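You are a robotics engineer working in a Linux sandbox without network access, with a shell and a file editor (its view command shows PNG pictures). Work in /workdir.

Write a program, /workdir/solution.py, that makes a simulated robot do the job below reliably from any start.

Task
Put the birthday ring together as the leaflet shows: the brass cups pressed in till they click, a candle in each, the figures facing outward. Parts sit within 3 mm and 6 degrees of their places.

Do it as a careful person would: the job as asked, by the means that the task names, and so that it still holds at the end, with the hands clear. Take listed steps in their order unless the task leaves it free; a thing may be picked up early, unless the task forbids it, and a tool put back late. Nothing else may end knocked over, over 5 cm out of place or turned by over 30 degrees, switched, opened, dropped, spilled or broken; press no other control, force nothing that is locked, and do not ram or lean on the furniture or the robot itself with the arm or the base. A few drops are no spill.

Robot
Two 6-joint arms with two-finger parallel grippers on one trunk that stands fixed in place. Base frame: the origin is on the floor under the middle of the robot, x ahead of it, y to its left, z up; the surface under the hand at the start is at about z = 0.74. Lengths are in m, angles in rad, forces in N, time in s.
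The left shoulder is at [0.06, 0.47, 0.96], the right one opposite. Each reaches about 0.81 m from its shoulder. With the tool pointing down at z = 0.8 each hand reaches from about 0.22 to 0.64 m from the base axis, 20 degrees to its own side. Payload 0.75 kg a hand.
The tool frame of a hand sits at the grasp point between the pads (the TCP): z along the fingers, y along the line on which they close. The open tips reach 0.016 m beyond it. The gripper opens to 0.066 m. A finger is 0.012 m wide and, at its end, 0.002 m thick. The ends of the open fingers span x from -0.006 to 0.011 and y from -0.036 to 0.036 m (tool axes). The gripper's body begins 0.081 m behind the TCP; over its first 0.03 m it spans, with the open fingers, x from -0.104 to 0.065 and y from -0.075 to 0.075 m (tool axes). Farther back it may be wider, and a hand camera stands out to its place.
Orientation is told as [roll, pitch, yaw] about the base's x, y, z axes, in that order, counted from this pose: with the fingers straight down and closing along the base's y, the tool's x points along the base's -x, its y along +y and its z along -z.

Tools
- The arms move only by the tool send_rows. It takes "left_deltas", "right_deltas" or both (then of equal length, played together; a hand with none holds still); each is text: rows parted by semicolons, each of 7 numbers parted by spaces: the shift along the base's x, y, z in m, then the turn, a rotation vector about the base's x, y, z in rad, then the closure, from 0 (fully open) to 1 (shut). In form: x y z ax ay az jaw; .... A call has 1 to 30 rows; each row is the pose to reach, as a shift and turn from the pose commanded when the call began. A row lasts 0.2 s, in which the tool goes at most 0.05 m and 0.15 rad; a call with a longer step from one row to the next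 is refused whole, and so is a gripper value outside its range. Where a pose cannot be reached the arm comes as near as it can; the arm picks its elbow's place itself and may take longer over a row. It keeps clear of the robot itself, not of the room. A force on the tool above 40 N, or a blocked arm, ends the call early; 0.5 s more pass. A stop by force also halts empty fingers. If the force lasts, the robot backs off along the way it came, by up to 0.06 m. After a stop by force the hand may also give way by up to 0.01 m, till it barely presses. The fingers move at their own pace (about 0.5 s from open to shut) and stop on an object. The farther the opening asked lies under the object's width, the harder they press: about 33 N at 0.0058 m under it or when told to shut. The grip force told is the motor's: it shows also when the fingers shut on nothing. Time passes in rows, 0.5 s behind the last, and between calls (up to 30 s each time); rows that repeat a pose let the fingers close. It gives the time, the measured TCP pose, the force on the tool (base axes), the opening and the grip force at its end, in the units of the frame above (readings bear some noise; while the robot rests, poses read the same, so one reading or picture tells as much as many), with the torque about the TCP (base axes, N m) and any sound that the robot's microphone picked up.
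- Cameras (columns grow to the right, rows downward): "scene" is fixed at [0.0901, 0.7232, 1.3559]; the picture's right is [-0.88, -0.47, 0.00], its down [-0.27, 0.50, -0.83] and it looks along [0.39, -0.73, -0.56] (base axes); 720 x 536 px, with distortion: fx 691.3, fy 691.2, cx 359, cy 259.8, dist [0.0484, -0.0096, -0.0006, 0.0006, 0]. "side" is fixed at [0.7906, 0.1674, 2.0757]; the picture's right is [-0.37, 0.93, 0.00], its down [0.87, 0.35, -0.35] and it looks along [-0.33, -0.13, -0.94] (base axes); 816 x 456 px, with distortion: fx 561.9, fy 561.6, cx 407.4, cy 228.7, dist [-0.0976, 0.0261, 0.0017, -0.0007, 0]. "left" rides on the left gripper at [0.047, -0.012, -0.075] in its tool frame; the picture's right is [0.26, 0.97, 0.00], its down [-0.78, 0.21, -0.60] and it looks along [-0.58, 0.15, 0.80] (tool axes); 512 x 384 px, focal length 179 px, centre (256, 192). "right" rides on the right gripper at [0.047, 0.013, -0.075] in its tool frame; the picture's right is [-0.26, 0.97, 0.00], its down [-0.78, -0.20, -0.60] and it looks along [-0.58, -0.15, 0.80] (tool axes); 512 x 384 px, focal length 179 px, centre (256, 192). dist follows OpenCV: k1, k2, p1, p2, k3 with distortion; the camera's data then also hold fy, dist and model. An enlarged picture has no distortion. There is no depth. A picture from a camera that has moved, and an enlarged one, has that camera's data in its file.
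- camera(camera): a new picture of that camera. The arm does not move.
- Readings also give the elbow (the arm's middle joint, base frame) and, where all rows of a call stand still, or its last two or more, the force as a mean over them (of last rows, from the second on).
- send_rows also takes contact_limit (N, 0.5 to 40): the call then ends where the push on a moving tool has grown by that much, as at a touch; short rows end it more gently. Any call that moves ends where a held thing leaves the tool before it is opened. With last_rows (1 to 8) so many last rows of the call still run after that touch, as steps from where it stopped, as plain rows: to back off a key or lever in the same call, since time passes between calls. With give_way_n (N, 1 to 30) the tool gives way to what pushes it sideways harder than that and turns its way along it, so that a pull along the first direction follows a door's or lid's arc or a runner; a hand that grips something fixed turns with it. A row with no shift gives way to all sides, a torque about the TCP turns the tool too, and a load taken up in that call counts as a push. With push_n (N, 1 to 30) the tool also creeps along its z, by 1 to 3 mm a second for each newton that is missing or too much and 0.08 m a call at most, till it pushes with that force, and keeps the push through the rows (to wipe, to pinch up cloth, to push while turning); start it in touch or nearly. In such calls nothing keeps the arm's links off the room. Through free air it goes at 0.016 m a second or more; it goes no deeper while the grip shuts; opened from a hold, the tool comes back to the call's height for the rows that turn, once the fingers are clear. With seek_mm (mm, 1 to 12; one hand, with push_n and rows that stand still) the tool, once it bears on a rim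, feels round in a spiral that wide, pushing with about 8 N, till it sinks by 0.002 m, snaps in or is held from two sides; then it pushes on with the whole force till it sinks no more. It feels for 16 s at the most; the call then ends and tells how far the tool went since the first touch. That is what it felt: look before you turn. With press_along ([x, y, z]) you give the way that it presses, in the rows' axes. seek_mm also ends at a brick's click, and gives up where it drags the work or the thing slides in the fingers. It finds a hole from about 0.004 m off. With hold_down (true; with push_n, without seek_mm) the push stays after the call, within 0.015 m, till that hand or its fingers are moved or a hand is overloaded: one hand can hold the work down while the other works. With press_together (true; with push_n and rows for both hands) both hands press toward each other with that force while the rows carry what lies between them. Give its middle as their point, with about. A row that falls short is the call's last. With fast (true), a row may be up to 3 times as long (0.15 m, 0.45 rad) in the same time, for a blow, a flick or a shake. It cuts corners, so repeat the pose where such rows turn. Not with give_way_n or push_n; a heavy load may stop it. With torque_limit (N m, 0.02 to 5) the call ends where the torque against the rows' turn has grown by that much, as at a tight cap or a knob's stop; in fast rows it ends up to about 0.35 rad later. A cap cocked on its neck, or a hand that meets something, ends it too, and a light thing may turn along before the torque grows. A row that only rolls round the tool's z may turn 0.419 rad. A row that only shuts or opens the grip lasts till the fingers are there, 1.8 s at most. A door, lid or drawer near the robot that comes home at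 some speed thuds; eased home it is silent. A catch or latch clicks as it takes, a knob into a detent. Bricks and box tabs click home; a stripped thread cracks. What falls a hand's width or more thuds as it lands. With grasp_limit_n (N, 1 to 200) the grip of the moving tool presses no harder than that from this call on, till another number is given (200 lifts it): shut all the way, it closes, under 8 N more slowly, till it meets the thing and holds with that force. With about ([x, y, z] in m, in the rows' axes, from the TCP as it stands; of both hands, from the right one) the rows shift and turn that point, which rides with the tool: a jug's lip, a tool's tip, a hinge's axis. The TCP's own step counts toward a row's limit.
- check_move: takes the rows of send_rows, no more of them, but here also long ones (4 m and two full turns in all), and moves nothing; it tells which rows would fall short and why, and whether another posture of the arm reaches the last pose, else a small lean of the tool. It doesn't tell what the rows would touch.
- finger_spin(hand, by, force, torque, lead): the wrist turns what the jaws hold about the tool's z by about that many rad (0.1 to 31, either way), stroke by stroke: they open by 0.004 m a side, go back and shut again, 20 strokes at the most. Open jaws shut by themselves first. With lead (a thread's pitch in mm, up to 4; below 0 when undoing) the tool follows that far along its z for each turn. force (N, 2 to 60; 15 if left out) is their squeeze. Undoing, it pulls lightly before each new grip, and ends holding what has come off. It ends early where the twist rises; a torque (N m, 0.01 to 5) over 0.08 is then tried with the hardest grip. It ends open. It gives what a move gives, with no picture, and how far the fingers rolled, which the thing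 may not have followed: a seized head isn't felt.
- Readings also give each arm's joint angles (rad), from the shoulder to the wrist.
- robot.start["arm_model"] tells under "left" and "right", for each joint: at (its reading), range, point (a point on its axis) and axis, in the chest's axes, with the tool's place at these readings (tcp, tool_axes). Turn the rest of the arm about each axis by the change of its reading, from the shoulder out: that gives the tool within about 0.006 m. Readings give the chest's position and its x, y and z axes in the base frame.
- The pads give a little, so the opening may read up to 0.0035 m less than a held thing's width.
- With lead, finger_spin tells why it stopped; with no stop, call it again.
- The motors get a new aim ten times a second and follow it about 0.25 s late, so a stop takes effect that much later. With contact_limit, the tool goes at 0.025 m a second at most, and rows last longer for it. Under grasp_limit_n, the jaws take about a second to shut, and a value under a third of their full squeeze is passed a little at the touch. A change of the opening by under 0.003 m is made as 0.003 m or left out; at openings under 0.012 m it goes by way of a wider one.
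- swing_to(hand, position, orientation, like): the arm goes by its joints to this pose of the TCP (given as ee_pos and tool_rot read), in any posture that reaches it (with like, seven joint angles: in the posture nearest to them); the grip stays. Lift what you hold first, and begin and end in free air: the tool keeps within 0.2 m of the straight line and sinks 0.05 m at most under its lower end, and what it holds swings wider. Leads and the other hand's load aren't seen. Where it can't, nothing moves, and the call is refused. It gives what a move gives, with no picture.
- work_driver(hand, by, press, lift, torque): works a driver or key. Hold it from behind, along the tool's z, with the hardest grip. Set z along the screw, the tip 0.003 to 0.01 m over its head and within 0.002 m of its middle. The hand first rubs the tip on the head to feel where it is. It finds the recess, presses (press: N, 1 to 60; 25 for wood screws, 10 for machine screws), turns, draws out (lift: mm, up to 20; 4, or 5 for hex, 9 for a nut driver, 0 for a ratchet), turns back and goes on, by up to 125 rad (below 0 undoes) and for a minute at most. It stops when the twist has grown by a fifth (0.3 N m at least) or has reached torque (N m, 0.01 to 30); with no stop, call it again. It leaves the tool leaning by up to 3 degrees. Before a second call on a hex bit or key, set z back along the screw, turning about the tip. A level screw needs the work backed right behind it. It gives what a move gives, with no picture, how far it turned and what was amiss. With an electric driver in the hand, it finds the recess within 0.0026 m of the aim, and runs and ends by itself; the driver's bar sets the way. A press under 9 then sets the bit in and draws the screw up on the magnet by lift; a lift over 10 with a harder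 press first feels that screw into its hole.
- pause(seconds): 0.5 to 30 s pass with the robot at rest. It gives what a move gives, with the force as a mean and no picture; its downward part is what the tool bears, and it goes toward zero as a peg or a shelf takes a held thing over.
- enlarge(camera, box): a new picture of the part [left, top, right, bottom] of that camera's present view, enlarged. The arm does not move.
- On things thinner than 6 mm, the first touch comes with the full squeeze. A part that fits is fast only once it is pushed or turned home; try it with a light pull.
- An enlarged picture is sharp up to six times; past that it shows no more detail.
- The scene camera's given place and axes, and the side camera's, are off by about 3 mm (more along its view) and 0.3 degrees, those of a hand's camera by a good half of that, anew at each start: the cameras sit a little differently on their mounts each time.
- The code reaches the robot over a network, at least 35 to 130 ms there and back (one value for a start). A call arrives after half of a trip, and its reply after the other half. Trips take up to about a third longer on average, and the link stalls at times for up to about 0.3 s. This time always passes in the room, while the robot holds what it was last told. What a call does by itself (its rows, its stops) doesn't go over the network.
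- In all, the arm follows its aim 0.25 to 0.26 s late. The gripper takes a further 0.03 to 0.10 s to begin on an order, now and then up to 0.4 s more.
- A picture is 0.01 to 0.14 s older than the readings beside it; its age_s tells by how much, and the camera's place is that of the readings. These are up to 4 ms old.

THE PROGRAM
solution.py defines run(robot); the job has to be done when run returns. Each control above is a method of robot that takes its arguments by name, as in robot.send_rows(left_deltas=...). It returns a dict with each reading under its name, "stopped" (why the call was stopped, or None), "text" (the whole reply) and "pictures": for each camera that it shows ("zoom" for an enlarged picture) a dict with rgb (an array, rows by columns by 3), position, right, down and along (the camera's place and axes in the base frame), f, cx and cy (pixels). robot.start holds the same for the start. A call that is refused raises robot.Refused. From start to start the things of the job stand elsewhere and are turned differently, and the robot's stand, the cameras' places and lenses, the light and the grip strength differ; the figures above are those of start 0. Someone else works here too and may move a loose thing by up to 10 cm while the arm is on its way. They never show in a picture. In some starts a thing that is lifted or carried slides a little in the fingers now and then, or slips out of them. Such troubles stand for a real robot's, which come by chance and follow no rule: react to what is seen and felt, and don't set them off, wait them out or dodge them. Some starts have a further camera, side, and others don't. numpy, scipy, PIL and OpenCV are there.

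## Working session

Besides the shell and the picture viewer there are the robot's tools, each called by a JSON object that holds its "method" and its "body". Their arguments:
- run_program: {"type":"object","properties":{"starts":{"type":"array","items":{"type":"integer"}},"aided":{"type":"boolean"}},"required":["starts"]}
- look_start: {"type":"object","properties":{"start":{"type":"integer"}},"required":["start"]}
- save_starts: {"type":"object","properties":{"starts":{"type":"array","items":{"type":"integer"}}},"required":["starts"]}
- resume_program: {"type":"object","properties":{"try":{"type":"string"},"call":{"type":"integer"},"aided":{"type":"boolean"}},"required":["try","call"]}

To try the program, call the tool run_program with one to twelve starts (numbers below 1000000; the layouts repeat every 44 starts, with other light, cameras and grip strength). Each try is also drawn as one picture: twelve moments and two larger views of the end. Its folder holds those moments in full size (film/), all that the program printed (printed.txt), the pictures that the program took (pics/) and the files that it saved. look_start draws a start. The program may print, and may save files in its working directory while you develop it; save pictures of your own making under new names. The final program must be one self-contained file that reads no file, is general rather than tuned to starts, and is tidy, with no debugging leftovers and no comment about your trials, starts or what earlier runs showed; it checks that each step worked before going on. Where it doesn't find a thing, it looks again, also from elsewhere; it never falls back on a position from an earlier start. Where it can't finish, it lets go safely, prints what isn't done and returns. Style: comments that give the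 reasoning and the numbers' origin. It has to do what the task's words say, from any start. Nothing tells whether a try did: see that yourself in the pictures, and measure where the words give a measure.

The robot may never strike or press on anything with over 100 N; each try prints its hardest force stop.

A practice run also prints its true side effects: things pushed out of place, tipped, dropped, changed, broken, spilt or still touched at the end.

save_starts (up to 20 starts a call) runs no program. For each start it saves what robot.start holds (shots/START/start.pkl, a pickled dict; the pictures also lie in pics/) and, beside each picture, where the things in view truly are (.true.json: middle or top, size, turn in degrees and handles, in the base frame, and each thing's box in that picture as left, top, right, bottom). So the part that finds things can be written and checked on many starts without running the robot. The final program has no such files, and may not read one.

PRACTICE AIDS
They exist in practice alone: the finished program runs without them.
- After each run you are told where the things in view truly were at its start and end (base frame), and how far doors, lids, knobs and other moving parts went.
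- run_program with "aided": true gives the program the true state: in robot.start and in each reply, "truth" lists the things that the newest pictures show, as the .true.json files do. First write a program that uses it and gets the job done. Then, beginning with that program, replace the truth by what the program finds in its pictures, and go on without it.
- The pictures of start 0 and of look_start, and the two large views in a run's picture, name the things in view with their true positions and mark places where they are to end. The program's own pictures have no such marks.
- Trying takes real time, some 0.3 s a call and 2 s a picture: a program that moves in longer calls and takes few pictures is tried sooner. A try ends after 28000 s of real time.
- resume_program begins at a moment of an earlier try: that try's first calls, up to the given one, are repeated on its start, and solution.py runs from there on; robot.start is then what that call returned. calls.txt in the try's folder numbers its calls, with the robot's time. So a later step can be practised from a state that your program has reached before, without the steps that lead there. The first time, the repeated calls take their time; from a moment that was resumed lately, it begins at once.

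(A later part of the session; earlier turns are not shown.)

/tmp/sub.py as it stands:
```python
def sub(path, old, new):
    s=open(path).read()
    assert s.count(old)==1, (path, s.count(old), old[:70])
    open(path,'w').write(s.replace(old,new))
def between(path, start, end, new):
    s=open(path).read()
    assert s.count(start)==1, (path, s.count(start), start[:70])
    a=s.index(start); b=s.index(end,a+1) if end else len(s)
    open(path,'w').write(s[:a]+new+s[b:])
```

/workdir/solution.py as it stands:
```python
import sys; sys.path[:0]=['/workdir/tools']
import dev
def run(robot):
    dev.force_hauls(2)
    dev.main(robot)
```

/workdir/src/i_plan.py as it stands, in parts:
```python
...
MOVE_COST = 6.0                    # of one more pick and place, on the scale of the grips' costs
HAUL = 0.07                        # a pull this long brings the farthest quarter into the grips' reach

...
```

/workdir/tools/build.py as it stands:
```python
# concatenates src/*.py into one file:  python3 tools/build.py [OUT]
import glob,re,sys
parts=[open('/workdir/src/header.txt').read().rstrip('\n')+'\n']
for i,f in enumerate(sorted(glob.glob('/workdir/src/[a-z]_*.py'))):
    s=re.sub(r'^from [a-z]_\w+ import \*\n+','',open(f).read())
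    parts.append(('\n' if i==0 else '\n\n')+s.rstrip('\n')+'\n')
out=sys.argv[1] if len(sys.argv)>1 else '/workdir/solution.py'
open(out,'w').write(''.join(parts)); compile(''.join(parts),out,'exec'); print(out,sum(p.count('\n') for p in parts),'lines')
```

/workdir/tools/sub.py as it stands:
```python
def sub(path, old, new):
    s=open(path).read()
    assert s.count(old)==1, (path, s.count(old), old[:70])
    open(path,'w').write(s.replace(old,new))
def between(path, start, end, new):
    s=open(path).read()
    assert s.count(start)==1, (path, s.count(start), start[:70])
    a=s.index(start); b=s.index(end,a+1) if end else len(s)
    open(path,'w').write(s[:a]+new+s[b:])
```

```bash
cd /workdir; for s in 40 43; do grep -n -E -A7 "HAUL (blue|green)" runs/065_start$s/log.txt | cut -c1-170 | grep -v "refit"; echo; done; sed -n '/^6[0-9] /p' runs/065_start40/plays.txt | cut -c1-170
```

```text
11:  HAUL blue quarter right lean 24 elbow 0.95 [-41.6 -56.3  -0. ] call 64
12-MOVED 67 ring quarter [0.577, -0.131, 0.749] tilt 0 from belief 52 mm
13-   fit o1 blue 0.10/308 [-0.4 -0.6  0.   0.   0.   3.8]
14-PRINT Looking again, since the blue quarter is not where it was.
15-FIND AGAIN blue quarter call 68
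16-   find blue 3 [99 99 0.582,-0.130,0.740 t0] [60 42 0.542,-0.188,0.740 t0] [50 30 0.566,-0.065,0.740 t0]
17:  HAUL green quarter left lean 24 elbow 1.32 [-21.6  66.6  -0. ] call 85
18-   fit o2 green 0.93/305 [ 2.1  1.6  0.  -0.1  0.2  7.4]
19-   dip 9 calls [-3.4  0.5 -4.   3.   3.7  0.7] F [-10.8, 7.6, 3.8]
20-   sink 2 calls, to seat 8.0 went [ 1.7  0.3 -7.4 -2.2 -4.4 -0.4] F [-11.6, 7.6, 11.3]
21-MOVED 100 ring quarter [0.551, 0.185, 0.749] tilt 0 from belief 67 mm
22-FIND AGAIN green quarter call 101
23-   find green 3 [99 98 0.554,0.188,0.740 t0] [58 24 0.542,0.121,0.740 t0] [57 16 0.529,0.254,0.740 t0]
24-  HAULED [-22.3  62.8   0.1   0.4   0.2  23.9]

11:  HAUL blue quarter right lean 40 elbow 1.13 [-37.7 -59.   -0. ] call 64
12-   fit o1 blue 0.93/351 [-0.2 -0.7 -0.  -0.3 -0.2  2.1]
13-   dip 3 calls [-2.  -1.7 -5.4 -4.   8.6 -0.3] F [-19.2, -15.1, 5.7]
14-   sink 1 calls, to seat 8.0 went [ 1.5  1.1 -1.3  4.8 -8.8 -1. ] F [-17.2, -14.0, 11.1]
15-MOVED 73 ring quarter [0.54, -0.091, 0.749] tilt 0 from belief 76 mm
16-FIND AGAIN blue quarter call 74
17-   find blue 3 [99 98 0.542,-0.090,0.740 t0] [54 50 0.509,-0.036,0.740 t0] [52 32 0.523,-0.159,0.740 t0]
18-  HAULED [-51.8 -62.1   0.   -0.1  -0.2 -66.4]
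19:  HAUL green quarter left lean 24 elbow 1.38 [-48.7  50.3  -0. ] call 90
20-MOVED 92 ring quarter [0.546, 0.106, 0.749] tilt 0 from belief 88 mm
21-   fit o2 green 0.02/327 [  0.8  -0.3  -0.    0.    0.  -22. ]
23-PRINT Looking again, since the green quarter is not where it was.
24-FIND AGAIN green quarter call 93
25-   find green 3 [99 99 0.534,0.109,0.740 t0] [55 51 0.541,0.045,0.740 t0] [51 13 0.580,0.171,0.740 t0]

61 l follow 12 q [ 833  -28 1881 -678  594 1090] aim-q [  4 -37   8 -21 -12  12] tcp [ 430.8  166.4 1048.2] F [12.0, -13.3, 2.0] w 66.0
64 l follow 16 q [  93 -425 1924   -3 1640   86] aim-q [ -9 -25   1   5   7  -4] tcp [ 289.3  449.2 1079.6] F [12.8, -2.6, 6.1] w 66.0
67 r follow 30 q [581 972 941   6 797   8] aim-q [  2  -8  -8   9 -15  -9] tcp [ 597.4 -113.5  794.5] F [-19.6, -12.5, 3.8] w 0.0
```

```bash
cd /workdir; python3 - <<'E'
import sys; sys.path[:0]=['/workdir/tools']
from sub import *
sub('/workdir/src/i_plan.py','# a pull this long brings the farthest quarter into the grips\' reach','# one or two pulls this long bring a far quarter into the grips\' reach')
E
python3 tools/build.py; awk 'length>120' solution.py | wc -l; python3 -m pyflakes solution.py 2>&1 | head; python3 -c "
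import runpy; d=runpy.run_path('solution.py'); print('loads', callable(d['run']))"; grep -n "open(\|pickle\|imwrite\|truth\|workdir" solution.py; cp solution.py keep/solution_066.py; mkdir -p keep/src_066; cp src/*.py src/header.txt keep/src_066/; diff keep/solution_061.py solution.py | grep -c '^[<>]'
sync
```

```text
/workdir/solution.py 2768 lines
0
python3.13: No module named pyflakes
loads True
56
```

{"method": "run_program", "body": {"starts": [706,707,708,710,711,713,715,716,717,719,720,728]}}

```text
start 706: the program ran to its end; ended at 1073 s after 710 calls; force stops 0; side effects: none; picture: runs/066_start706/film.png
truly, at the start (base frame, m): ring quarter middle [0.488, 0.066, 0.749], turned 72.0 degrees; ring quarter middle [0.489, 0.255, 0.749], turned -99.0 degrees; ring quarter middle [0.261, 0.211, 0.749], turned -95.0 degrees; ring quarter middle [0.356, 0.298, 0.749], turned 87.0 degrees; birthday candle middle [0.513, -0.056, 0.785], turned 171.0 degrees; birthday candle middle [0.506, -0.095, 0.785], turned 171.0 degrees; birthday candle middle [0.5, -0.133, 0.785], turned 171.0 degrees; birthday candle middle [0.494, -0.172, 0.785], turned 171.0 degrees; birthday candle middle [0.488, -0.21, 0.785], turned 171.0 degrees; heart figure middle [0.233, -0.234, 0.764], turned 130.0 degrees; flower figure middle [0.3, 0.083, 0.768], turned 138.0 degrees; five figure middle [0.253, -0.061, 0.771], turned 129.0 degrees; brass candle cup middle [0.39, 0.141, 0.752], turned -30.0 degrees; brass candle cup middle [0.399, -0.017, 0.752], turned 20.0 degrees; brass candle cup middle [0.29, -0.236, 0.752], turned -57.0 degrees; brass candle cup middle [0.332, -0.102, 0.752], turned -81.0 degrees
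truly, at the end (base frame, m): ring quarter middle [0.275, -0.03, 0.749], turned 150.0 degrees; ring quarter middle [0.375, -0.002, 0.749], turned -120.0 degrees; ring quarter middle [0.347, 0.099, 0.749], turned -29.0 degrees; ring quarter middle [0.247, 0.071, 0.749], turned 60.0 degrees; birthday candle middle [0.246, -0.016, 0.798], turned -174.0 degrees; birthday candle middle [0.362, -0.03, 0.798], turned 151.0 degrees; birthday candle middle [0.393, 0.024, 0.798], turned 150.0 degrees; birthday candle middle [0.321, 0.117, 0.798], turned -60.0 degrees; birthday candle middle [0.26, 0.1, 0.798], turned -152.0 degrees; heart figure middle [0.229, 0.045, 0.771], turned 83.0 degrees; flower figure middle [0.301, -0.048, 0.775], turned 174.0 degrees; five figure middle [0.376, 0.086, 0.778], turned 128.0 degrees; brass candle cup middle [0.393, 0.024, 0.761], turned -127.0 degrees; brass candle cup middle [0.362, -0.031, 0.761], turned 29.0 degrees; brass candle cup middle [0.26, 0.1, 0.761], turned -149.0 degrees; brass candle cup middle [0.246, -0.017, 0.761], turned -116.0 degrees
Looking again, since the cup is not where it was.

start 707: the program ran to its end; ended at 876 s after 606 calls; force stops 0; side effects: none; picture: runs/066_start707/film.png
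truly, at the start (base frame, m): ring quarter middle [0.523, -0.04, 0.749], turned 91.0 degrees; ring quarter middle [0.323, 0.094, 0.749], turned 120.0 degrees; ring quarter middle [0.39, -0.089, 0.749], turned 54.0 degrees; ring quarter middle [0.492, 0.131, 0.749], turned -54.0 degrees; birthday candle middle [0.574, -0.225, 0.785], turned -177.0 degrees; birthday candle middle [0.576, -0.264, 0.785], turned -177.0 degrees; birthday candle middle [0.578, -0.303, 0.785], turned -177.0 degrees; birthday candle middle [0.581, -0.342, 0.785], turned -177.0 degrees; birthday candle middle [0.583, -0.381, 0.785], turned -177.0 degrees; heart figure middle [0.564, -0.44, 0.764], turned 157.0 degrees; flower figure middle [0.316, -0.369, 0.768], turned 140.0 degrees; five figure middle [0.415, -0.277, 0.771], turned -6.0 degrees; brass candle cup middle [0.286, -0.096, 0.752], turned -163.0 degrees; brass candle cup middle [0.377, -0.329, 0.752], turned -102.0 degrees; brass candle cup middle [0.52, -0.373, 0.752], turned -84.0 degrees; brass candle cup middle [0.318, -0.244, 0.752], turned 51.0 degrees
truly, at the end (base frame, m): ring quarter middle [0.355, 0.024, 0.749], turned -3.0 degrees; ring quarter middle [0.278, -0.046, 0.749], turned 87.0 degrees; ring quarter middle [0.348, -0.124, 0.749], turned 178.0 degrees; ring quarter middle [0.426, -0.053, 0.749], turned -93.0 degrees; birthday candle middle [0.387, 0.026, 0.798], turned 144.0 degrees; birthday candle middle [0.277, -0.015, 0.798], turned 159.0 degrees; birthday candle middle [0.274, -0.078, 0.798], turned 143.0 degrees; birthday candle middle [0.379, -0.128, 0.798], turned 149.0 degrees; birthday candle middle [0.427, -0.084, 0.798], turned -128.0 degrees; heart figure middle [0.429, -0.021, 0.771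], turned 110.0 degrees; flower figure middle [0.323, 0.028, 0.775], turned 20.0 degrees; five figure middle [0.316, -0.125, 0.778], turned -26.0 degrees; brass candle cup middle [0.387, 0.025, 0.761], turned -50.0 degrees; brass candle cup middle [0.379, -0.128, 0.761], turned -81.0 degrees; brass candle cup middle [0.427, -0.084, 0.761], turned -34.0 degrees; brass candle cup middle [0.274, -0.078, 0.761], turned 72.0 degrees

start 708: the program ran to its end; ended at 1045 s after 679 calls; force stops 0; side effects: none; picture: runs/066_start708/film.png
truly, at the start (base frame, m): ring quarter middle [0.568, -0.118, 0.749], turned 86.0 degrees; ring quarter middle [0.463, 0.205, 0.749], turned -173.0 degrees; ring quarter middle [0.31, 0.024, 0.749], turned -99.0 degrees; ring quarter middle [0.503, 0.055, 0.749], turned 155.0 degrees; birthday candle middle [0.575, -0.254, 0.785], turned 180.0 degrees; birthday candle middle [0.575, -0.293, 0.785], turned 180.0 degrees; birthday candle middle [0.575, -0.332, 0.785], turned 180.0 degrees; birthday candle middle [0.575, -0.371, 0.785], turned 180.0 degrees; birthday candle middle [0.575, -0.41, 0.785], turned 180.0 degrees; heart figure middle [0.512, -0.411, 0.764], turned 19.0 degrees; flower figure middle [0.457, -0.09, 0.768], turned -27.0 degrees; five figure middle [0.524, -0.361, 0.771], turned 95.0 degrees; brass candle cup middle [0.289, -0.133, 0.752], turned -4.0 degrees; brass candle cup middle [0.363, -0.189, 0.752], turned 135.0 degrees; brass candle cup middle [0.355, -0.286, 0.752], turned 19.0 degrees; brass candle cup middle [0.487, -0.188, 0.752], turned 144.0 degrees
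truly, at the end (base frame, m): ring quarter middle [0.395, -0.074, 0.749], turned -148.0 degrees; ring quarter middle [0.42, 0.027, 0.749], turned -59.0 degrees; ring quarter middle [0.318, 0.052, 0.749], turned 32.0 degrees; ring quarter middle [0.294, -0.05, 0.749], turned 121.0 degrees; birthday candle middle [0.369, -0.093, 0.798], turned 143.0 degrees; birthday candle middle [0.438, 0.001, 0.798], turned -68.0 degrees; birthday candle middle [0.405, 0.056, 0.798], turned -83.0 degrees; birthday candle middle [0.29, 0.038, 0.798], turned -51.0 degrees; birthday candle middle [0.275, -0.024, 0.798], turned -96.0 degrees; heart figure middle [0.308, -0.078, 0.771], turned 144.0 degrees; flower figure middle [0.423, -0.059, 0.775], turned 54.0 degrees; five figure middle [0.344, 0.071, 0.778], turned -170.0 degrees; brass candle cup middle [0.369, -0.093, 0.761], turned -15.0 degrees; brass candle cup middle [0.405, 0.056, 0.761], turned -55.0 degrees; brass candle cup middle [0.275, -0.024, 0.761], turned 54.0 degrees; brass candle cup middle [0.29, 0.037, 0.761], turned 149.0 degrees
Looking again, since the blue quarter slipped out of the fingers.

start 710: the program ran to its end; ended at 866 s after 572 calls; force stops 0; side effects: none; picture: runs/066_start710/film.png
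truly, at the start (base frame, m): ring quarter middle [0.447, 0.096, 0.749], turned 159.0 degrees; ring quarter middle [0.461, 0.261, 0.749], turned 33.0 degrees; ring quarter middle [0.271, 0.007, 0.749], turned -62.0 degrees; ring quarter middle [0.287, 0.319, 0.749], turned 144.0 degrees; birthday candle middle [0.531, -0.083, 0.785], turned 168.0 degrees; birthday candle middle [0.523, -0.121, 0.785], turned 168.0 degrees; birthday candle middle [0.515, -0.159, 0.785], turned 168.0 degrees; birthday candle middle [0.507, -0.197, 0.785], turned 168.0 degrees; birthday candle middle [0.499, -0.235, 0.785], turned 168.0 degrees; heart figure middle [0.342, -0.258, 0.764], turned -23.0 degrees; flower figure middle [0.351, -0.152, 0.768], turned 74.0 degrees; five figure middle [0.375, -0.042, 0.771], turned -43.0 degrees; brass candle cup middle [0.268, 0.167, 0.752], turned -110.0 degrees; brass candle cup middle [0.259, -0.177, 0.752], turned 36.0 degrees; brass candle cup middle [0.224, -0.119, 0.752], turned 100.0 degrees; brass candle cup middle [0.447, -0.017, 0.752], turned -34.0 degrees
truly, at the end (base frame, m): ring quarter middle [0.388, 0.001, 0.749], turned -118.0 degrees; ring quarter middle [0.357, 0.101, 0.749], turned -27.0 degrees; ring quarter middle [0.257, 0.07, 0.749], turned 62.0 degrees; ring quarter middle [0.288, -0.03, 0.749], turned 152.0 degrees; birthday candle middle [0.375, -0.028, 0.798], turned 159.0 degrees; birthday candle middle [0.387, 0.088, 0.798], turned 146.0 degrees; birthday candle middle [0.33, 0.118, 0.798], turned -80.0 degrees; birthday candle middle [0.239, 0.043, 0.798], turned 156.0 degrees; birthday candle middle [0.259, -0.017, 0.798], turned -153.0 degrees; heart figure middle [0.315, -0.046, 0.771], turned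 -4.0 degrees; flower figure middle [0.405, 0.028, 0.775], turned 84.0 degrees; five figure middle [0.27, 0.099, 0.778], turned -141.0 degrees; brass candle cup middle [0.386, 0.088, 0.761], turned -117.0 degrees; brass candle cup middle [0.239, 0.043, 0.761], turned 105.0 degrees; brass candle cup middle [0.33, 0.117, 0.761], turned -61.0 degrees; brass candle cup middle [0.375, -0.028, 0.761], turned -65.0 degrees

start 711: the program ran to its end; ended at 896 s after 616 calls; force stops 0; side effects: none; picture: runs/066_start711/film.png
truly, at the start (base frame, m): ring quarter middle [0.536, -0.005, 0.749], turned 82.0 degrees; ring quarter middle [0.594, 0.186, 0.749], turned -99.0 degrees; ring quarter middle [0.36, 0.167, 0.749], turned -82.0 degrees; ring quarter middle [0.474, 0.174, 0.749], turned -93.0 degrees; birthday candle middle [0.632, -0.198, 0.785], turned 178.0 degrees; birthday candle middle [0.63, -0.237, 0.785], turned 178.0 degrees; birthday candle middle [0.629, -0.276, 0.785], turned 178.0 degrees; birthday candle middle [0.627, -0.315, 0.785], turned 178.0 degrees; birthday candle middle [0.626, -0.354, 0.785], turned 178.0 degrees; heart figure middle [0.568, -0.305, 0.764], turned 121.0 degrees; flower figure middle [0.545, -0.134, 0.768], turned 15.0 degrees; five figure middle [0.442, -0.27, 0.771], turned -47.0 degrees; brass candle cup middle [0.387, -0.055, 0.752], turned -79.0 degrees; brass candle cup middle [0.341, -0.209, 0.752], turned 80.0 degrees; brass candle cup middle [0.39, -0.268, 0.752], turned 9.0 degrees; brass candle cup middle [0.4, 0.047, 0.752], turned -15.0 degrees
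truly, at the end (base frame, m): ring quarter middle [0.398, -0.161, 0.749], turned -180.0 degrees; ring quarter middle [0.472, -0.087, 0.749], turned -90.0 degrees; ring quarter middle [0.398, -0.013, 0.749], turned 0.0 degrees; ring quarter middle [0.324, -0.087, 0.749], turned 90.0 degrees; birthday candle middle [0.366, -0.163, 0.798], turned 95.0 degrees; birthday candle middle [0.474, -0.118, 0.798], turned -24.0 degrees; birthday candle middle [0.474, -0.055, 0.798], turned -145.0 degrees; birthday candle middle [0.366, -0.01, 0.798], turned -83.0 degrees; birthday candle middle [0.322, -0.055, 0.798], turned -132.0 degrees; heart figure middle [0.322, -0.118, 0.771], turned -67.0 degrees; flower figure middle [0.43, -0.163, 0.775], turned -157.0 degrees; five figure middle [0.429, -0.011, 0.778], turned 158.0 degrees; brass candle cup middle [0.366, -0.01, 0.761], turned -86.0 degrees; brass candle cup middle [0.366, -0.163, 0.761], turned 67.0 degrees; brass candle cup middle [0.474, -0.118, 0.761], turned 34.0 degrees; brass candle cup middle [0.474, -0.055, 0.761], turned -10.0 degrees
Looking again, since the yellow quarter is not where it was.

start 713: the program ran to its end; ended at 1071 s after 742 calls; force stops 0; side effects: none; picture: runs/066_start713/film.png
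truly, at the start (base frame, m): ring quarter middle [0.469, -0.008, 0.749], turned -79.0 degrees; ring quarter middle [0.471, 0.203, 0.749], turned 100.0 degrees; ring quarter middle [0.311, 0.176, 0.749], turned -173.0 degrees; ring quarter middle [0.329, 0.025, 0.749], turned 172.0 degrees; birthday candle middle [0.515, -0.153, 0.785], turned 180.0 degrees; birthday candle middle [0.515, -0.192, 0.785], turned 180.0 degrees; birthday candle middle [0.515, -0.231, 0.785], turned 180.0 degrees; birthday candle middle [0.515, -0.27, 0.785], turned 180.0 degrees; birthday candle middle [0.514, -0.309, 0.785], turned 180.0 degrees; heart figure middle [0.324, -0.302, 0.764], turned -12.0 degrees; flower figure middle [0.318, -0.068, 0.768], turned 75.0 degrees; five figure middle [0.328, -0.249, 0.771], turned -169.0 degrees; brass candle cup middle [0.229, -0.267, 0.752], turned -141.0 degrees; brass candle cup middle [0.421, -0.361, 0.752], turned 17.0 degrees; brass candle cup middle [0.344, -0.193, 0.752], turned 0.0 degrees; brass candle cup middle [0.716, -0.271, 0.752], turned -49.0 degrees
truly, at the end (base frame, m): ring quarter middle [0.398, -0.046, 0.749], turned -120.0 degrees; ring quarter middle [0.37, 0.055, 0.749], turned -30.0 degrees; ring quarter middle [0.269, 0.027, 0.749], turned 61.0 degrees; ring quarter middle [0.297, -0.074, 0.749], turned 150.0 degrees; birthday candle middle [0.384, -0.075, 0.798], turned 143.0 degrees; birthday candle middle [0.398, 0.041, 0.798], turned -56.0 degrees; birthday candle middle [0.344, 0.073, 0.798], turned -52.0 degrees; birthday candle middle [0.252, 0.001, 0.798], turned 157.0 degrees; birthday candle middle [0.269, -0.061, 0.798], turned -128.0 degrees; heart figure middle [0.324, -0.092, 0.771],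 turned -7.0 degrees; flower figure middle [0.415, -0.02, 0.775], turned 83.0 degrees; five figure middle [0.282, 0.056, 0.778], turned -143.0 degrees; brass candle cup middle [0.343, 0.072, 0.761], turned 104.0 degrees; brass candle cup middle [0.252, 0.001, 0.761], turned 159.0 degrees; brass candle cup middle [0.384, -0.075, 0.761], turned -8.0 degrees; brass candle cup middle [0.269, -0.061, 0.761], turned 47.0 degrees
Looking again, since the cup is not where it was.

start 715: the program ran to its end; ended at 1101 s after 674 calls; force stops 0; side effects: none; picture: runs/066_start715/film.png
truly, at the start (base frame, m): ring quarter middle [0.46, -0.073, 0.749], turned -10.0 degrees; ring quarter middle [0.502, 0.21, 0.749], turned -75.0 degrees; ring quarter middle [0.273, 0.176, 0.749], turned -74.0 degrees; ring quarter middle [0.374, 0.106, 0.749], turned -91.0 degrees; birthday candle middle [0.525, -0.204, 0.785], turned 180.0 degrees; birthday candle middle [0.525, -0.243, 0.785], turned 180.0 degrees; birthday candle middle [0.525, -0.282, 0.785], turned 180.0 degrees; birthday candle middle [0.525, -0.321, 0.785], turned 180.0 degrees; birthday candle middle [0.525, -0.36, 0.785], turned 180.0 degrees; heart figure middle [0.467, -0.332, 0.764], turned 97.0 degrees; flower figure middle [0.307, -0.124, 0.768], turned -14.0 degrees; five figure middle [0.233, -0.195, 0.771], turned -76.0 degrees; brass candle cup middle [0.369, -0.22, 0.752], turned 5.0 degrees; brass candle cup middle [0.298, -0.176, 0.752], turned -177.0 degrees; brass candle cup middle [0.472, -0.243, 0.752], turned -43.0 degrees; brass candle cup middle [0.452, -0.148, 0.752], turned -88.0 degrees
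truly, at the end (base frame, m): ring quarter middle [0.287, -0.003, 0.749], turned 91.0 degrees; ring quarter middle [0.362, -0.076, 0.749], turned -178.0 degrees; ring quarter middle [0.435, 0.0, 0.749], turned -89.0 degrees; ring quarter middle [0.36, 0.072, 0.749], turned 1.0 degrees; birthday candle middle [0.284, 0.028, 0.798], turned 161.0 degrees; birthday candle middle [0.331, -0.079, 0.798], turned 144.0 degrees; birthday candle middle [0.394, -0.077, 0.798], turned 143.0 degrees; birthday candle middle [0.436, 0.032, 0.798], turned -64.0 degrees; birthday candle middle [0.391, 0.075, 0.798], turned -144.0 degrees; heart figure middle [0.328, 0.074, 0.771], turned 24.0 degrees; flower figure middle [0.285, -0.035, 0.775], turned 112.0 degrees; five figure middle [0.438, -0.031, 0.778], turned 68.0 degrees; brass candle cup middle [0.394, -0.077, 0.761], turned 61.0 degrees; brass candle cup middle [0.284, 0.028, 0.761], turned -177.0 degrees; brass candle cup middle [0.437, 0.032, 0.761], turned 45.0 degrees; brass candle cup middle [0.331, -0.079, 0.761], turned -83.0 degrees
Looking again, since the blue quarter slipped out of the fingers.

start 716: the program ran to its end; ended at 894 s after 583 calls; force stops 0; side effects: none; picture: runs/066_start716/film.png
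truly, at the start (base frame, m): ring quarter middle [0.528, 0.057, 0.749], turned 179.0 degrees; ring quarter middle [0.544, 0.19, 0.749], turned -82.0 degrees; ring quarter middle [0.318, 0.266, 0.749], turned -90.0 degrees; ring quarter middle [0.416, 0.247, 0.749], turned -94.0 degrees; birthday candle middle [0.576, -0.062, 0.785], turned 174.0 degrees; birthday candle middle [0.572, -0.101, 0.785], turned 174.0 degrees; birthday candle middle [0.568, -0.14, 0.785], turned 174.0 degrees; birthday candle middle [0.564, -0.179, 0.785], turned 174.0 degrees; birthday candle middle [0.56, -0.218, 0.785], turned 174.0 degrees; heart figure middle [0.32, -0.264, 0.764], turned 137.0 degrees; flower figure middle [0.351, -0.152, 0.768], turned 48.0 degrees; five figure middle [0.413, 0.043, 0.771], turned 60.0 degrees; brass candle cup middle [0.274, -0.19, 0.752], turned 54.0 degrees; brass candle cup middle [0.274, -0.081, 0.752], turned -29.0 degrees; brass candle cup middle [0.363, -0.094, 0.752], turned 108.0 degrees; brass candle cup middle [0.496, -0.061, 0.752], turned -55.0 degrees
truly, at the end (base frame, m): ring quarter middle [0.36, -0.031, 0.749], turned -177.0 degrees; ring quarter middle [0.431, 0.046, 0.749], turned -88.0 degrees; ring quarter middle [0.354, 0.116, 0.749], turned 2.0 degrees; ring quarter middle [0.283, 0.04, 0.749], turned 92.0 degrees; birthday candle middle [0.329, -0.035, 0.798], turned -117.0 degrees; birthday candle middle [0.435, 0.015, 0.798], turned 169.0 degrees; birthday candle middle [0.432, 0.078, 0.798], turned -132.0 degrees; birthday candle middle [0.323, 0.117, 0.798], turned -78.0 degrees; birthday candle middle [0.279, 0.071, 0.798], turned -142.0 degrees; heart figure middle [0.282, 0.008, 0.771], turned -66.0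 degrees; flower figure middle [0.392, -0.032, 0.775], turned 25.0 degrees; five figure middle [0.386, 0.119, 0.778], turned 161.0 degrees; brass candle cup middle [0.323, 0.117, 0.761], turned -102.0 degrees; brass candle cup middle [0.432, 0.077, 0.761], turned 115.0 degrees; brass candle cup middle [0.329, -0.035, 0.761], turned 76.0 degrees; brass candle cup middle [0.435, 0.014, 0.761], turned -44.0 degrees

start 717: the program ran to its end; ended at 995 s after 648 calls; force stops 0; side effects: none; picture: runs/066_start717/film.png
truly, at the start (base frame, m): ring quarter middle [0.579, 0.115, 0.749], turned 104.0 degrees; ring quarter middle [0.445, 0.025, 0.749], turned 125.0 degrees; ring quarter middle [0.36, 0.3, 0.749], turned -92.0 degrees; ring quarter middle [0.5, 0.348, 0.749], turned -95.0 degrees; birthday candle middle [0.605, -0.118, 0.785], turned 177.0 degrees; birthday candle middle [0.603, -0.157, 0.785], turned 177.0 degrees; birthday candle middle [0.602, -0.196, 0.785], turned 177.0 degrees; birthday candle middle [0.6, -0.235, 0.785], turned 177.0 degrees; birthday candle middle [0.598, -0.274, 0.785], turned 177.0 degrees; heart figure middle [0.376, -0.265, 0.764], turned -151.0 degrees; flower figure middle [0.445, -0.233, 0.768], turned 112.0 degrees; five figure middle [0.382, -0.19, 0.771], turned 74.0 degrees; brass candle cup middle [0.434, -0.294, 0.752], turned -131.0 degrees; brass candle cup middle [0.453, -0.084, 0.752], turned -174.0 degrees; brass candle cup middle [0.33, 0.038, 0.752], turned -81.0 degrees; brass candle cup middle [0.384, -0.1, 0.752], turned -110.0 degrees
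truly, at the end (base frame, m): ring quarter middle [0.333, -0.006, 0.749], turned 90.0 degrees; ring quarter middle [0.407, -0.079, 0.749], turned -180.0 degrees; ring quarter middle [0.481, -0.005, 0.749], turned -90.0 degrees; ring quarter middle [0.408, 0.069, 0.749], turned 0.0 degrees; birthday candle middle [0.331, 0.026, 0.798], turned -114.0 degrees; birthday candle middle [0.375, -0.081, 0.798], turned 155.0 degrees; birthday candle middle [0.439, -0.081, 0.798], turned -30.0 degrees; birthday candle middle [0.484, 0.027, 0.798], turned -85.0 degrees; birthday candle middle [0.44, 0.072, 0.798], turned -131.0 degrees; heart figure middle [0.376, 0.071, 0.771], turned 22.0 degrees; flower figure middle [0.331, -0.037, 0.775], turned 112.0 degrees; five figure middle [0.484, -0.036, 0.778], turned 66.0 degrees; brass candle cup middle [0.438, -0.081, 0.761], turned 175.0 degrees; brass candle cup middle [0.375, -0.082, 0.761], turned -134.0 degrees; brass candle cup middle [0.484, 0.027, 0.761], turned 90.0 degrees; brass candle cup middle [0.331, 0.026, 0.761], turned -118.0 degrees

start 719: the program ran to its end; ended at 940 s after 604 calls; force stops 0; side effects: none; picture: runs/066_start719/film.png
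truly, at the start (base frame, m): ring quarter middle [0.382, 0.027, 0.749], turned 167.0 degrees; ring quarter middle [0.52, 0.282, 0.749], turned -28.0 degrees; ring quarter middle [0.373, 0.135, 0.749], turned -1.0 degrees; ring quarter middle [0.332, 0.255, 0.749], turned 0.0 degrees; birthday candle middle [0.54, -0.126, 0.785], turned -174.0 degrees; birthday candle middle [0.544, -0.165, 0.785], turned -174.0 degrees; birthday candle middle [0.548, -0.204, 0.785], turned -174.0 degrees; birthday candle middle [0.551, -0.243, 0.785], turned -174.0 degrees; birthday candle middle [0.555, -0.282, 0.785], turned -174.0 degrees; heart figure middle [0.385, -0.274, 0.764], turned -52.0 degrees; flower figure middle [0.568, -0.029, 0.768], turned -158.0 degrees; five figure middle [0.318, -0.132, 0.771], turned -6.0 degrees; brass candle cup middle [0.391, -0.155, 0.752], turned 87.0 degrees; brass candle cup middle [0.34, -0.21, 0.752], turned -62.0 degrees; brass candle cup middle [0.333, -0.065, 0.752], turned -13.0 degrees; brass candle cup middle [0.646, -0.2, 0.752], turned 69.0 degrees
truly, at the end (base frame, m): ring quarter middle [0.362, -0.077, 0.749], turned -179.0 degrees; ring quarter middle [0.435, -0.001, 0.749], turned -89.0 degrees; ring quarter middle [0.36, 0.071, 0.749], turned 1.0 degrees; ring quarter middle [0.287, -0.004, 0.749], turned 91.0 degrees; birthday candle middle [0.33, -0.08, 0.798], turned -43.0 degrees; birthday candle middle [0.438, -0.032, 0.798], turned 151.0 degrees; birthday candle middle [0.438, 0.031, 0.798], turned -75.0 degrees; birthday candle middle [0.329, 0.073, 0.798], turned -36.0 degrees; birthday candle middle [0.285, 0.028, 0.798], turned -124.0 degrees; heart figure middle [0.285, -0.035, 0.771], turned 113.0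 degrees; flower figure middle [0.394, -0.078, 0.775], turned 24.0 degrees; five figure middle [0.391, 0.074, 0.778], turned 159.0 degrees; brass candle cup middle [0.33, -0.08, 0.761], turned 69.0 degrees; brass candle cup middle [0.437, 0.031, 0.761], turned 157.0 degrees; brass candle cup middle [0.328, 0.073, 0.761], turned 165.0 degrees; brass candle cup middle [0.284, 0.028, 0.761], turned -153.0 degrees
Looking again, since the green quarter is not where it was.

start 720: the program ran to its end; ended at 974 s after 651 calls; force stops 0; side effects: none; picture: runs/066_start720/film.png
truly, at the start (base frame, m): ring quarter middle [0.497, 0.093, 0.749], turned 168.0 degrees; ring quarter middle [0.605, 0.294, 0.749], turned 92.0 degrees; ring quarter middle [0.369, 0.278, 0.749], turned -93.0 degrees; ring quarter middle [0.489, 0.314, 0.749], turned -75.0 degrees; birthday candle middle [0.621, -0.106, 0.785], turned 175.0 degrees; birthday candle middle [0.617, -0.145, 0.785], turned 175.0 degrees; birthday candle middle [0.614, -0.184, 0.785], turned 175.0 degrees; birthday candle middle [0.611, -0.223, 0.785], turned 175.0 degrees; birthday candle middle [0.608, -0.262, 0.785], turned 175.0 degrees; heart figure middle [0.424, -0.008, 0.764], turned 151.0 degrees; flower figure middle [0.346, -0.19, 0.768], turned 134.0 degrees; five figure middle [0.534, -0.018, 0.771], turned 42.0 degrees; brass candle cup middle [0.356, 0.038, 0.752], turned 2.0 degrees; brass candle cup middle [0.483, 0.201, 0.752], turned -103.0 degrees; brass candle cup middle [0.406, -0.265, 0.752], turned 160.0 degrees; brass candle cup middle [0.308, -0.25, 0.752], turned 127.0 degrees
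truly, at the end (base frame, m): ring quarter middle [0.405, 0.058, 0.749], turned -1.0 degrees; ring quarter middle [0.33, -0.015, 0.749], turned 89.0 degrees; ring quarter middle [0.403, -0.09, 0.749], turned 179.0 degrees; ring quarter middle [0.477, -0.018, 0.749], turned -91.0 degrees; birthday candle middle [0.436, 0.06, 0.798], turned -145.0 degrees; birthday candle middle [0.328, 0.016, 0.798], turned -41.0 degrees; birthday candle middle [0.327, -0.047, 0.798], turned -9.0 degrees; birthday candle middle [0.434, -0.093, 0.798], turned 164.0 degrees; birthday candle middle [0.48, -0.05, 0.798], turned -145.0 degrees; heart figure middle [0.481, 0.013, 0.771], turned -68.0 degrees; flower figure middle [0.373, 0.061, 0.775], turned -158.0 degrees; five figure middle [0.371, -0.092, 0.778], turned -23.0 degrees; brass candle cup middle [0.436, 0.06, 0.761], turned -4.0 degrees; brass candle cup middle [0.479, -0.05, 0.761], turned -8.0 degrees; brass candle cup middle [0.434, -0.093, 0.761], turned -176.0 degrees; brass candle cup middle [0.327, -0.047, 0.761], turned 136.0 degrees

start 728: the program ran to its end; ended at 1168 s after 752 calls; force stops 0; side effects: none; picture: runs/066_start728/film.png
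truly, at the start (base frame, m): ring quarter middle [0.56, -0.003, 0.749], turned 44.0 degrees; ring quarter middle [0.613, 0.179, 0.749], turned -107.0 degrees; ring quarter middle [0.39, -0.031, 0.749], turned -40.0 degrees; ring quarter middle [0.394, 0.157, 0.749], turned -85.0 degrees; birthday candle middle [0.622, -0.177, 0.785], turned -175.0 degrees; birthday candle middle [0.625, -0.216, 0.785], turned -175.0 degrees; birthday candle middle [0.629, -0.255, 0.785], turned -175.0 degrees; birthday candle middle [0.632, -0.294, 0.785], turned -175.0 degrees; birthday candle middle [0.636, -0.332, 0.785], turned -175.0 degrees; heart figure middle [0.57, -0.279, 0.75], turned 70.0 degrees; flower figure middle [0.522, -0.124, 0.768], turned -96.0 degrees; five figure middle [0.398, -0.187, 0.771], turned -4.0 degrees; brass candle cup middle [0.382, -0.241, 0.752], turned 49.0 degrees; brass candle cup middle [0.443, -0.151, 0.752], turned -64.0 degrees; brass candle cup middle [0.445, -0.219, 0.752], turned 75.0 degrees; brass candle cup middle [0.335, -0.173, 0.752], turned 29.0 degrees
truly, at the end (base frame, m): ring quarter middle [0.341, -0.066, 0.749], turned 118.0 degrees; ring quarter middle [0.441, -0.096, 0.749], turned -152.0 degrees; ring quarter middle [0.47, 0.004, 0.749], turned -62.0 degrees; ring quarter middle [0.371, 0.035, 0.749], turned 28.0 degrees; birthday candle middle [0.324, -0.039, 0.798], turned -5.0 degrees; birthday candle middle [0.414, -0.113, 0.798], turned -11.0 degrees; birthday candle middle [0.47, -0.083, 0.798], turned -32.0 degrees; birthday candle middle [0.458, 0.033, 0.798], turned -91.0 degrees; birthday candle middle [0.398, 0.052, 0.798], turned -141.0 degrees; heart figure middle [0.342, 0.022, 0.771], turned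 -130.0 degrees; flower figure middle [0.354, -0.094, 0.775], turned -39.0 degrees; five figure middle [0.487, -0.022, 0.778], turned 96.0 degrees; brass candle cup middle [0.414, -0.113, 0.761], turned 29.0 degrees; brass candle cup middle [0.457, 0.033, 0.761], turned 75.0 degrees; brass candle cup middle [0.47, -0.083, 0.761], turned -93.0 degrees; brass candle cup middle [0.324, -0.039, 0.761], turned 88.0 degrees
Looking again, since the cup is not where it was.
```

```bash
cd /workdir; cat > tools/ends.py <<'E'
# ends.py FILE: lines "start: blue green yellow red (x y yaw) | five candles (x y) | heart flower five (x y yaw)", mm and degrees, from the run's reply
import numpy as np, sys
w=lambda a,m=360:(a+m/2)%m-m/2
R=lambda a:np.array([[np.cos(a),-np.sin(a)],[np.sin(a),np.cos(a)]])
for line in open(sys.argv[1]):
    s,t=line.split(':')
    q,c,f=[np.array(x.split(),float) for x in t.split('|')]; q=q.reshape(4,3); c=c.reshape(5,2); f=f.reshape(3,3)
    m=q[:,:2].mean(0); y0=q[0,2]+w(q[:,2]-q[0,2]-90*np.arange(4)).mean()
    at=lambda r,a:m+r*np.array([np.cos(np.radians(y0+90+a)),np.sin(np.radians(y0+90+a))])
    d=[np.hypot(*(q[i,:2]-at(73.8,90*i))) for i in range(4)]+[min(np.hypot(*(p-at(82,a))) for p in c) for a in (-22.5,67.5,112.5,202.5,247.5)]
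    d+=[np.hypot(*(p[:2]-at(82,a))) for p,a in zip(f,(292.5,22.5,157.5))]
    a=list(w(q[:,2]-y0-90*np.arange(4)))+[w(f[0,2]-y0-292.5,180),w(f[1,2]-y0-22.5,180),w(f[2,2]-y0-337.5)]
    c=np.array([min(c,key=lambda p:np.hypot(*(p-at(82,a)))) for a in (-22.5,67.5,112.5,202.5,247.5)])
    holes=np.array([[c[0],f[1,:2]],[c[1],c[2]],[f[2,:2],c[3]],[c[4],f[0,:2]]]); P=[]
    for i in range(4):
        e=holes[i,0]-holes[i,1]; y=np.radians(q[i,2]+w(np.degrees(np.arctan2(e[1],e[0]))-q[i,2])/2)
        P.append((np.mean([q[i,:2]+R(y)@[0,2],holes[i,0]-R(y)@[31.4,0],holes[i,1]+R(y)@[31.4,0]],0),y))
    def err(i,j):
        k=R(np.pi/2*(j-i))
        return [np.hypot(*(R(-P[i][1])@(P[j][0]+R(P[j][1])@p-P[i][0])-(k@(np.array(p)+[0,75.8])-[0,75.8]))) for p in ([31.4,0],[0,0],[-31.4,0])]
    print(s,'against the whole ring: worst %.1f mm, %.1f deg;'%(max(d),np.abs(a).max()),'against blue alone: %.1f mm'%max(max(err(0,j)) for j in (1,2,3)))
E
cat > runs/ends066.txt <<'E'
706:275 -30 150 375 -2 -120 347 99 -29 247 71 60|246 -16 362 -30 393 24 321 117 260 100|229 45 83 301 -48 174 376 86 128
707:355 24 -3 278 -46 87 348 -124 178 426 -53 -93|387 26 277 -15 274 -78 379 -128 427 -84|429 -21 110 323 28 20 316 -125 -26
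708:395 -74 -148 420 27 -59 318 52 32 294 -50 121|369 -93 438 1 405 56 290 38 275 -24|308 -78 144 423 -59 54 344 71 -170
710:388 1 -118 357 101 -27 257 70 62 288 -30 152|375 -28 387 88 330 118 239 43 259 -17|315 -46 -4 405 28 84 270 99 -141
711:398 -161 -180 472 -87 -90 398 -13 0 324 -87 90|366 -163 474 -118 474 -55 366 -10 322 -55|322 -118 -67 430 -163 -157 429 -11 158
713:398 -46 -120 370 55 -30 269 27 61 297 -74 150|384 -75 398 41 344 73 252 1 269 -61|324 -92 -7 415 -20 83 282 56 -143
715:287 -3 91 362 -76 -178 435 0 -89 360 72 1|284 28 331 -79 394 -77 436 32 391 75|328 74 24 285 -35 112 438 -31 68
716:360 -31 -177 431 46 -88 354 116 2 283 40 92|329 -35 435 15 432 78 323 117 279 71|282 8 -66 392 -32 25 386 119 161
717:333 -6 90 407 -79 -180 481 -5 -90 408 69 0|331 26 375 -81 439 -81 484 27 440 72|376 71 22 331 -37 112 484 -36 66
719:362 -77 -179 435 -1 -89 360 71 1 287 -4 91|330 -80 438 -32 438 31 329 73 285 28|285 -35 113 394 -78 24 391 74 159
720:405 58 -1 330 -15 89 403 -90 179 477 -18 -91|436 60 328 16 327 -47 434 -93 480 -50|481 13 -68 373 61 -158 371 -92 -23
728:341 -66 118 441 -96 -152 470 4 -62 371 35 28|324 -39 414 -113 470 -83 458 33 398 52|342 22 -130 354 -94 -39 487 -22 96
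E
python3 tools/ends.py runs/ends066.txt; sync
```

```text
706 against the whole ring: worst 1.3 mm, 1.2 deg; against blue alone: 2.7 mm
707 against the whole ring: worst 1.6 mm, 0.8 deg; against blue alone: 1.9 mm
708 against the whole ring: worst 1.3 mm, 1.0 deg; against blue alone: 2.4 mm
710 against the whole ring: worst 1.8 mm, 1.2 deg; against blue alone: 1.7 mm
711 against the whole ring: worst 1.4 mm, 0.5 deg; against blue alone: 1.0 mm
713 against the whole ring: worst 1.5 mm, 0.8 deg; against blue alone: 1.5 mm
715 against the whole ring: worst 1.0 mm, 1.8 deg; against blue alone: 1.5 mm
716 against the whole ring: worst 1.2 mm, 1.2 deg; against blue alone: 1.7 mm
717 against the whole ring: worst 2.0 mm, 1.5 deg; against blue alone: 1.9 mm
719 against the whole ring: worst 2.1 mm, 0.5 deg; against blue alone: 2.3 mm
720 against the whole ring: worst 1.5 mm, 0.5 deg; against blue alone: 1.8 mm
728 against the whole ring: worst 1.1 mm, 0.5 deg; against blue alone: 1.0 mm
```

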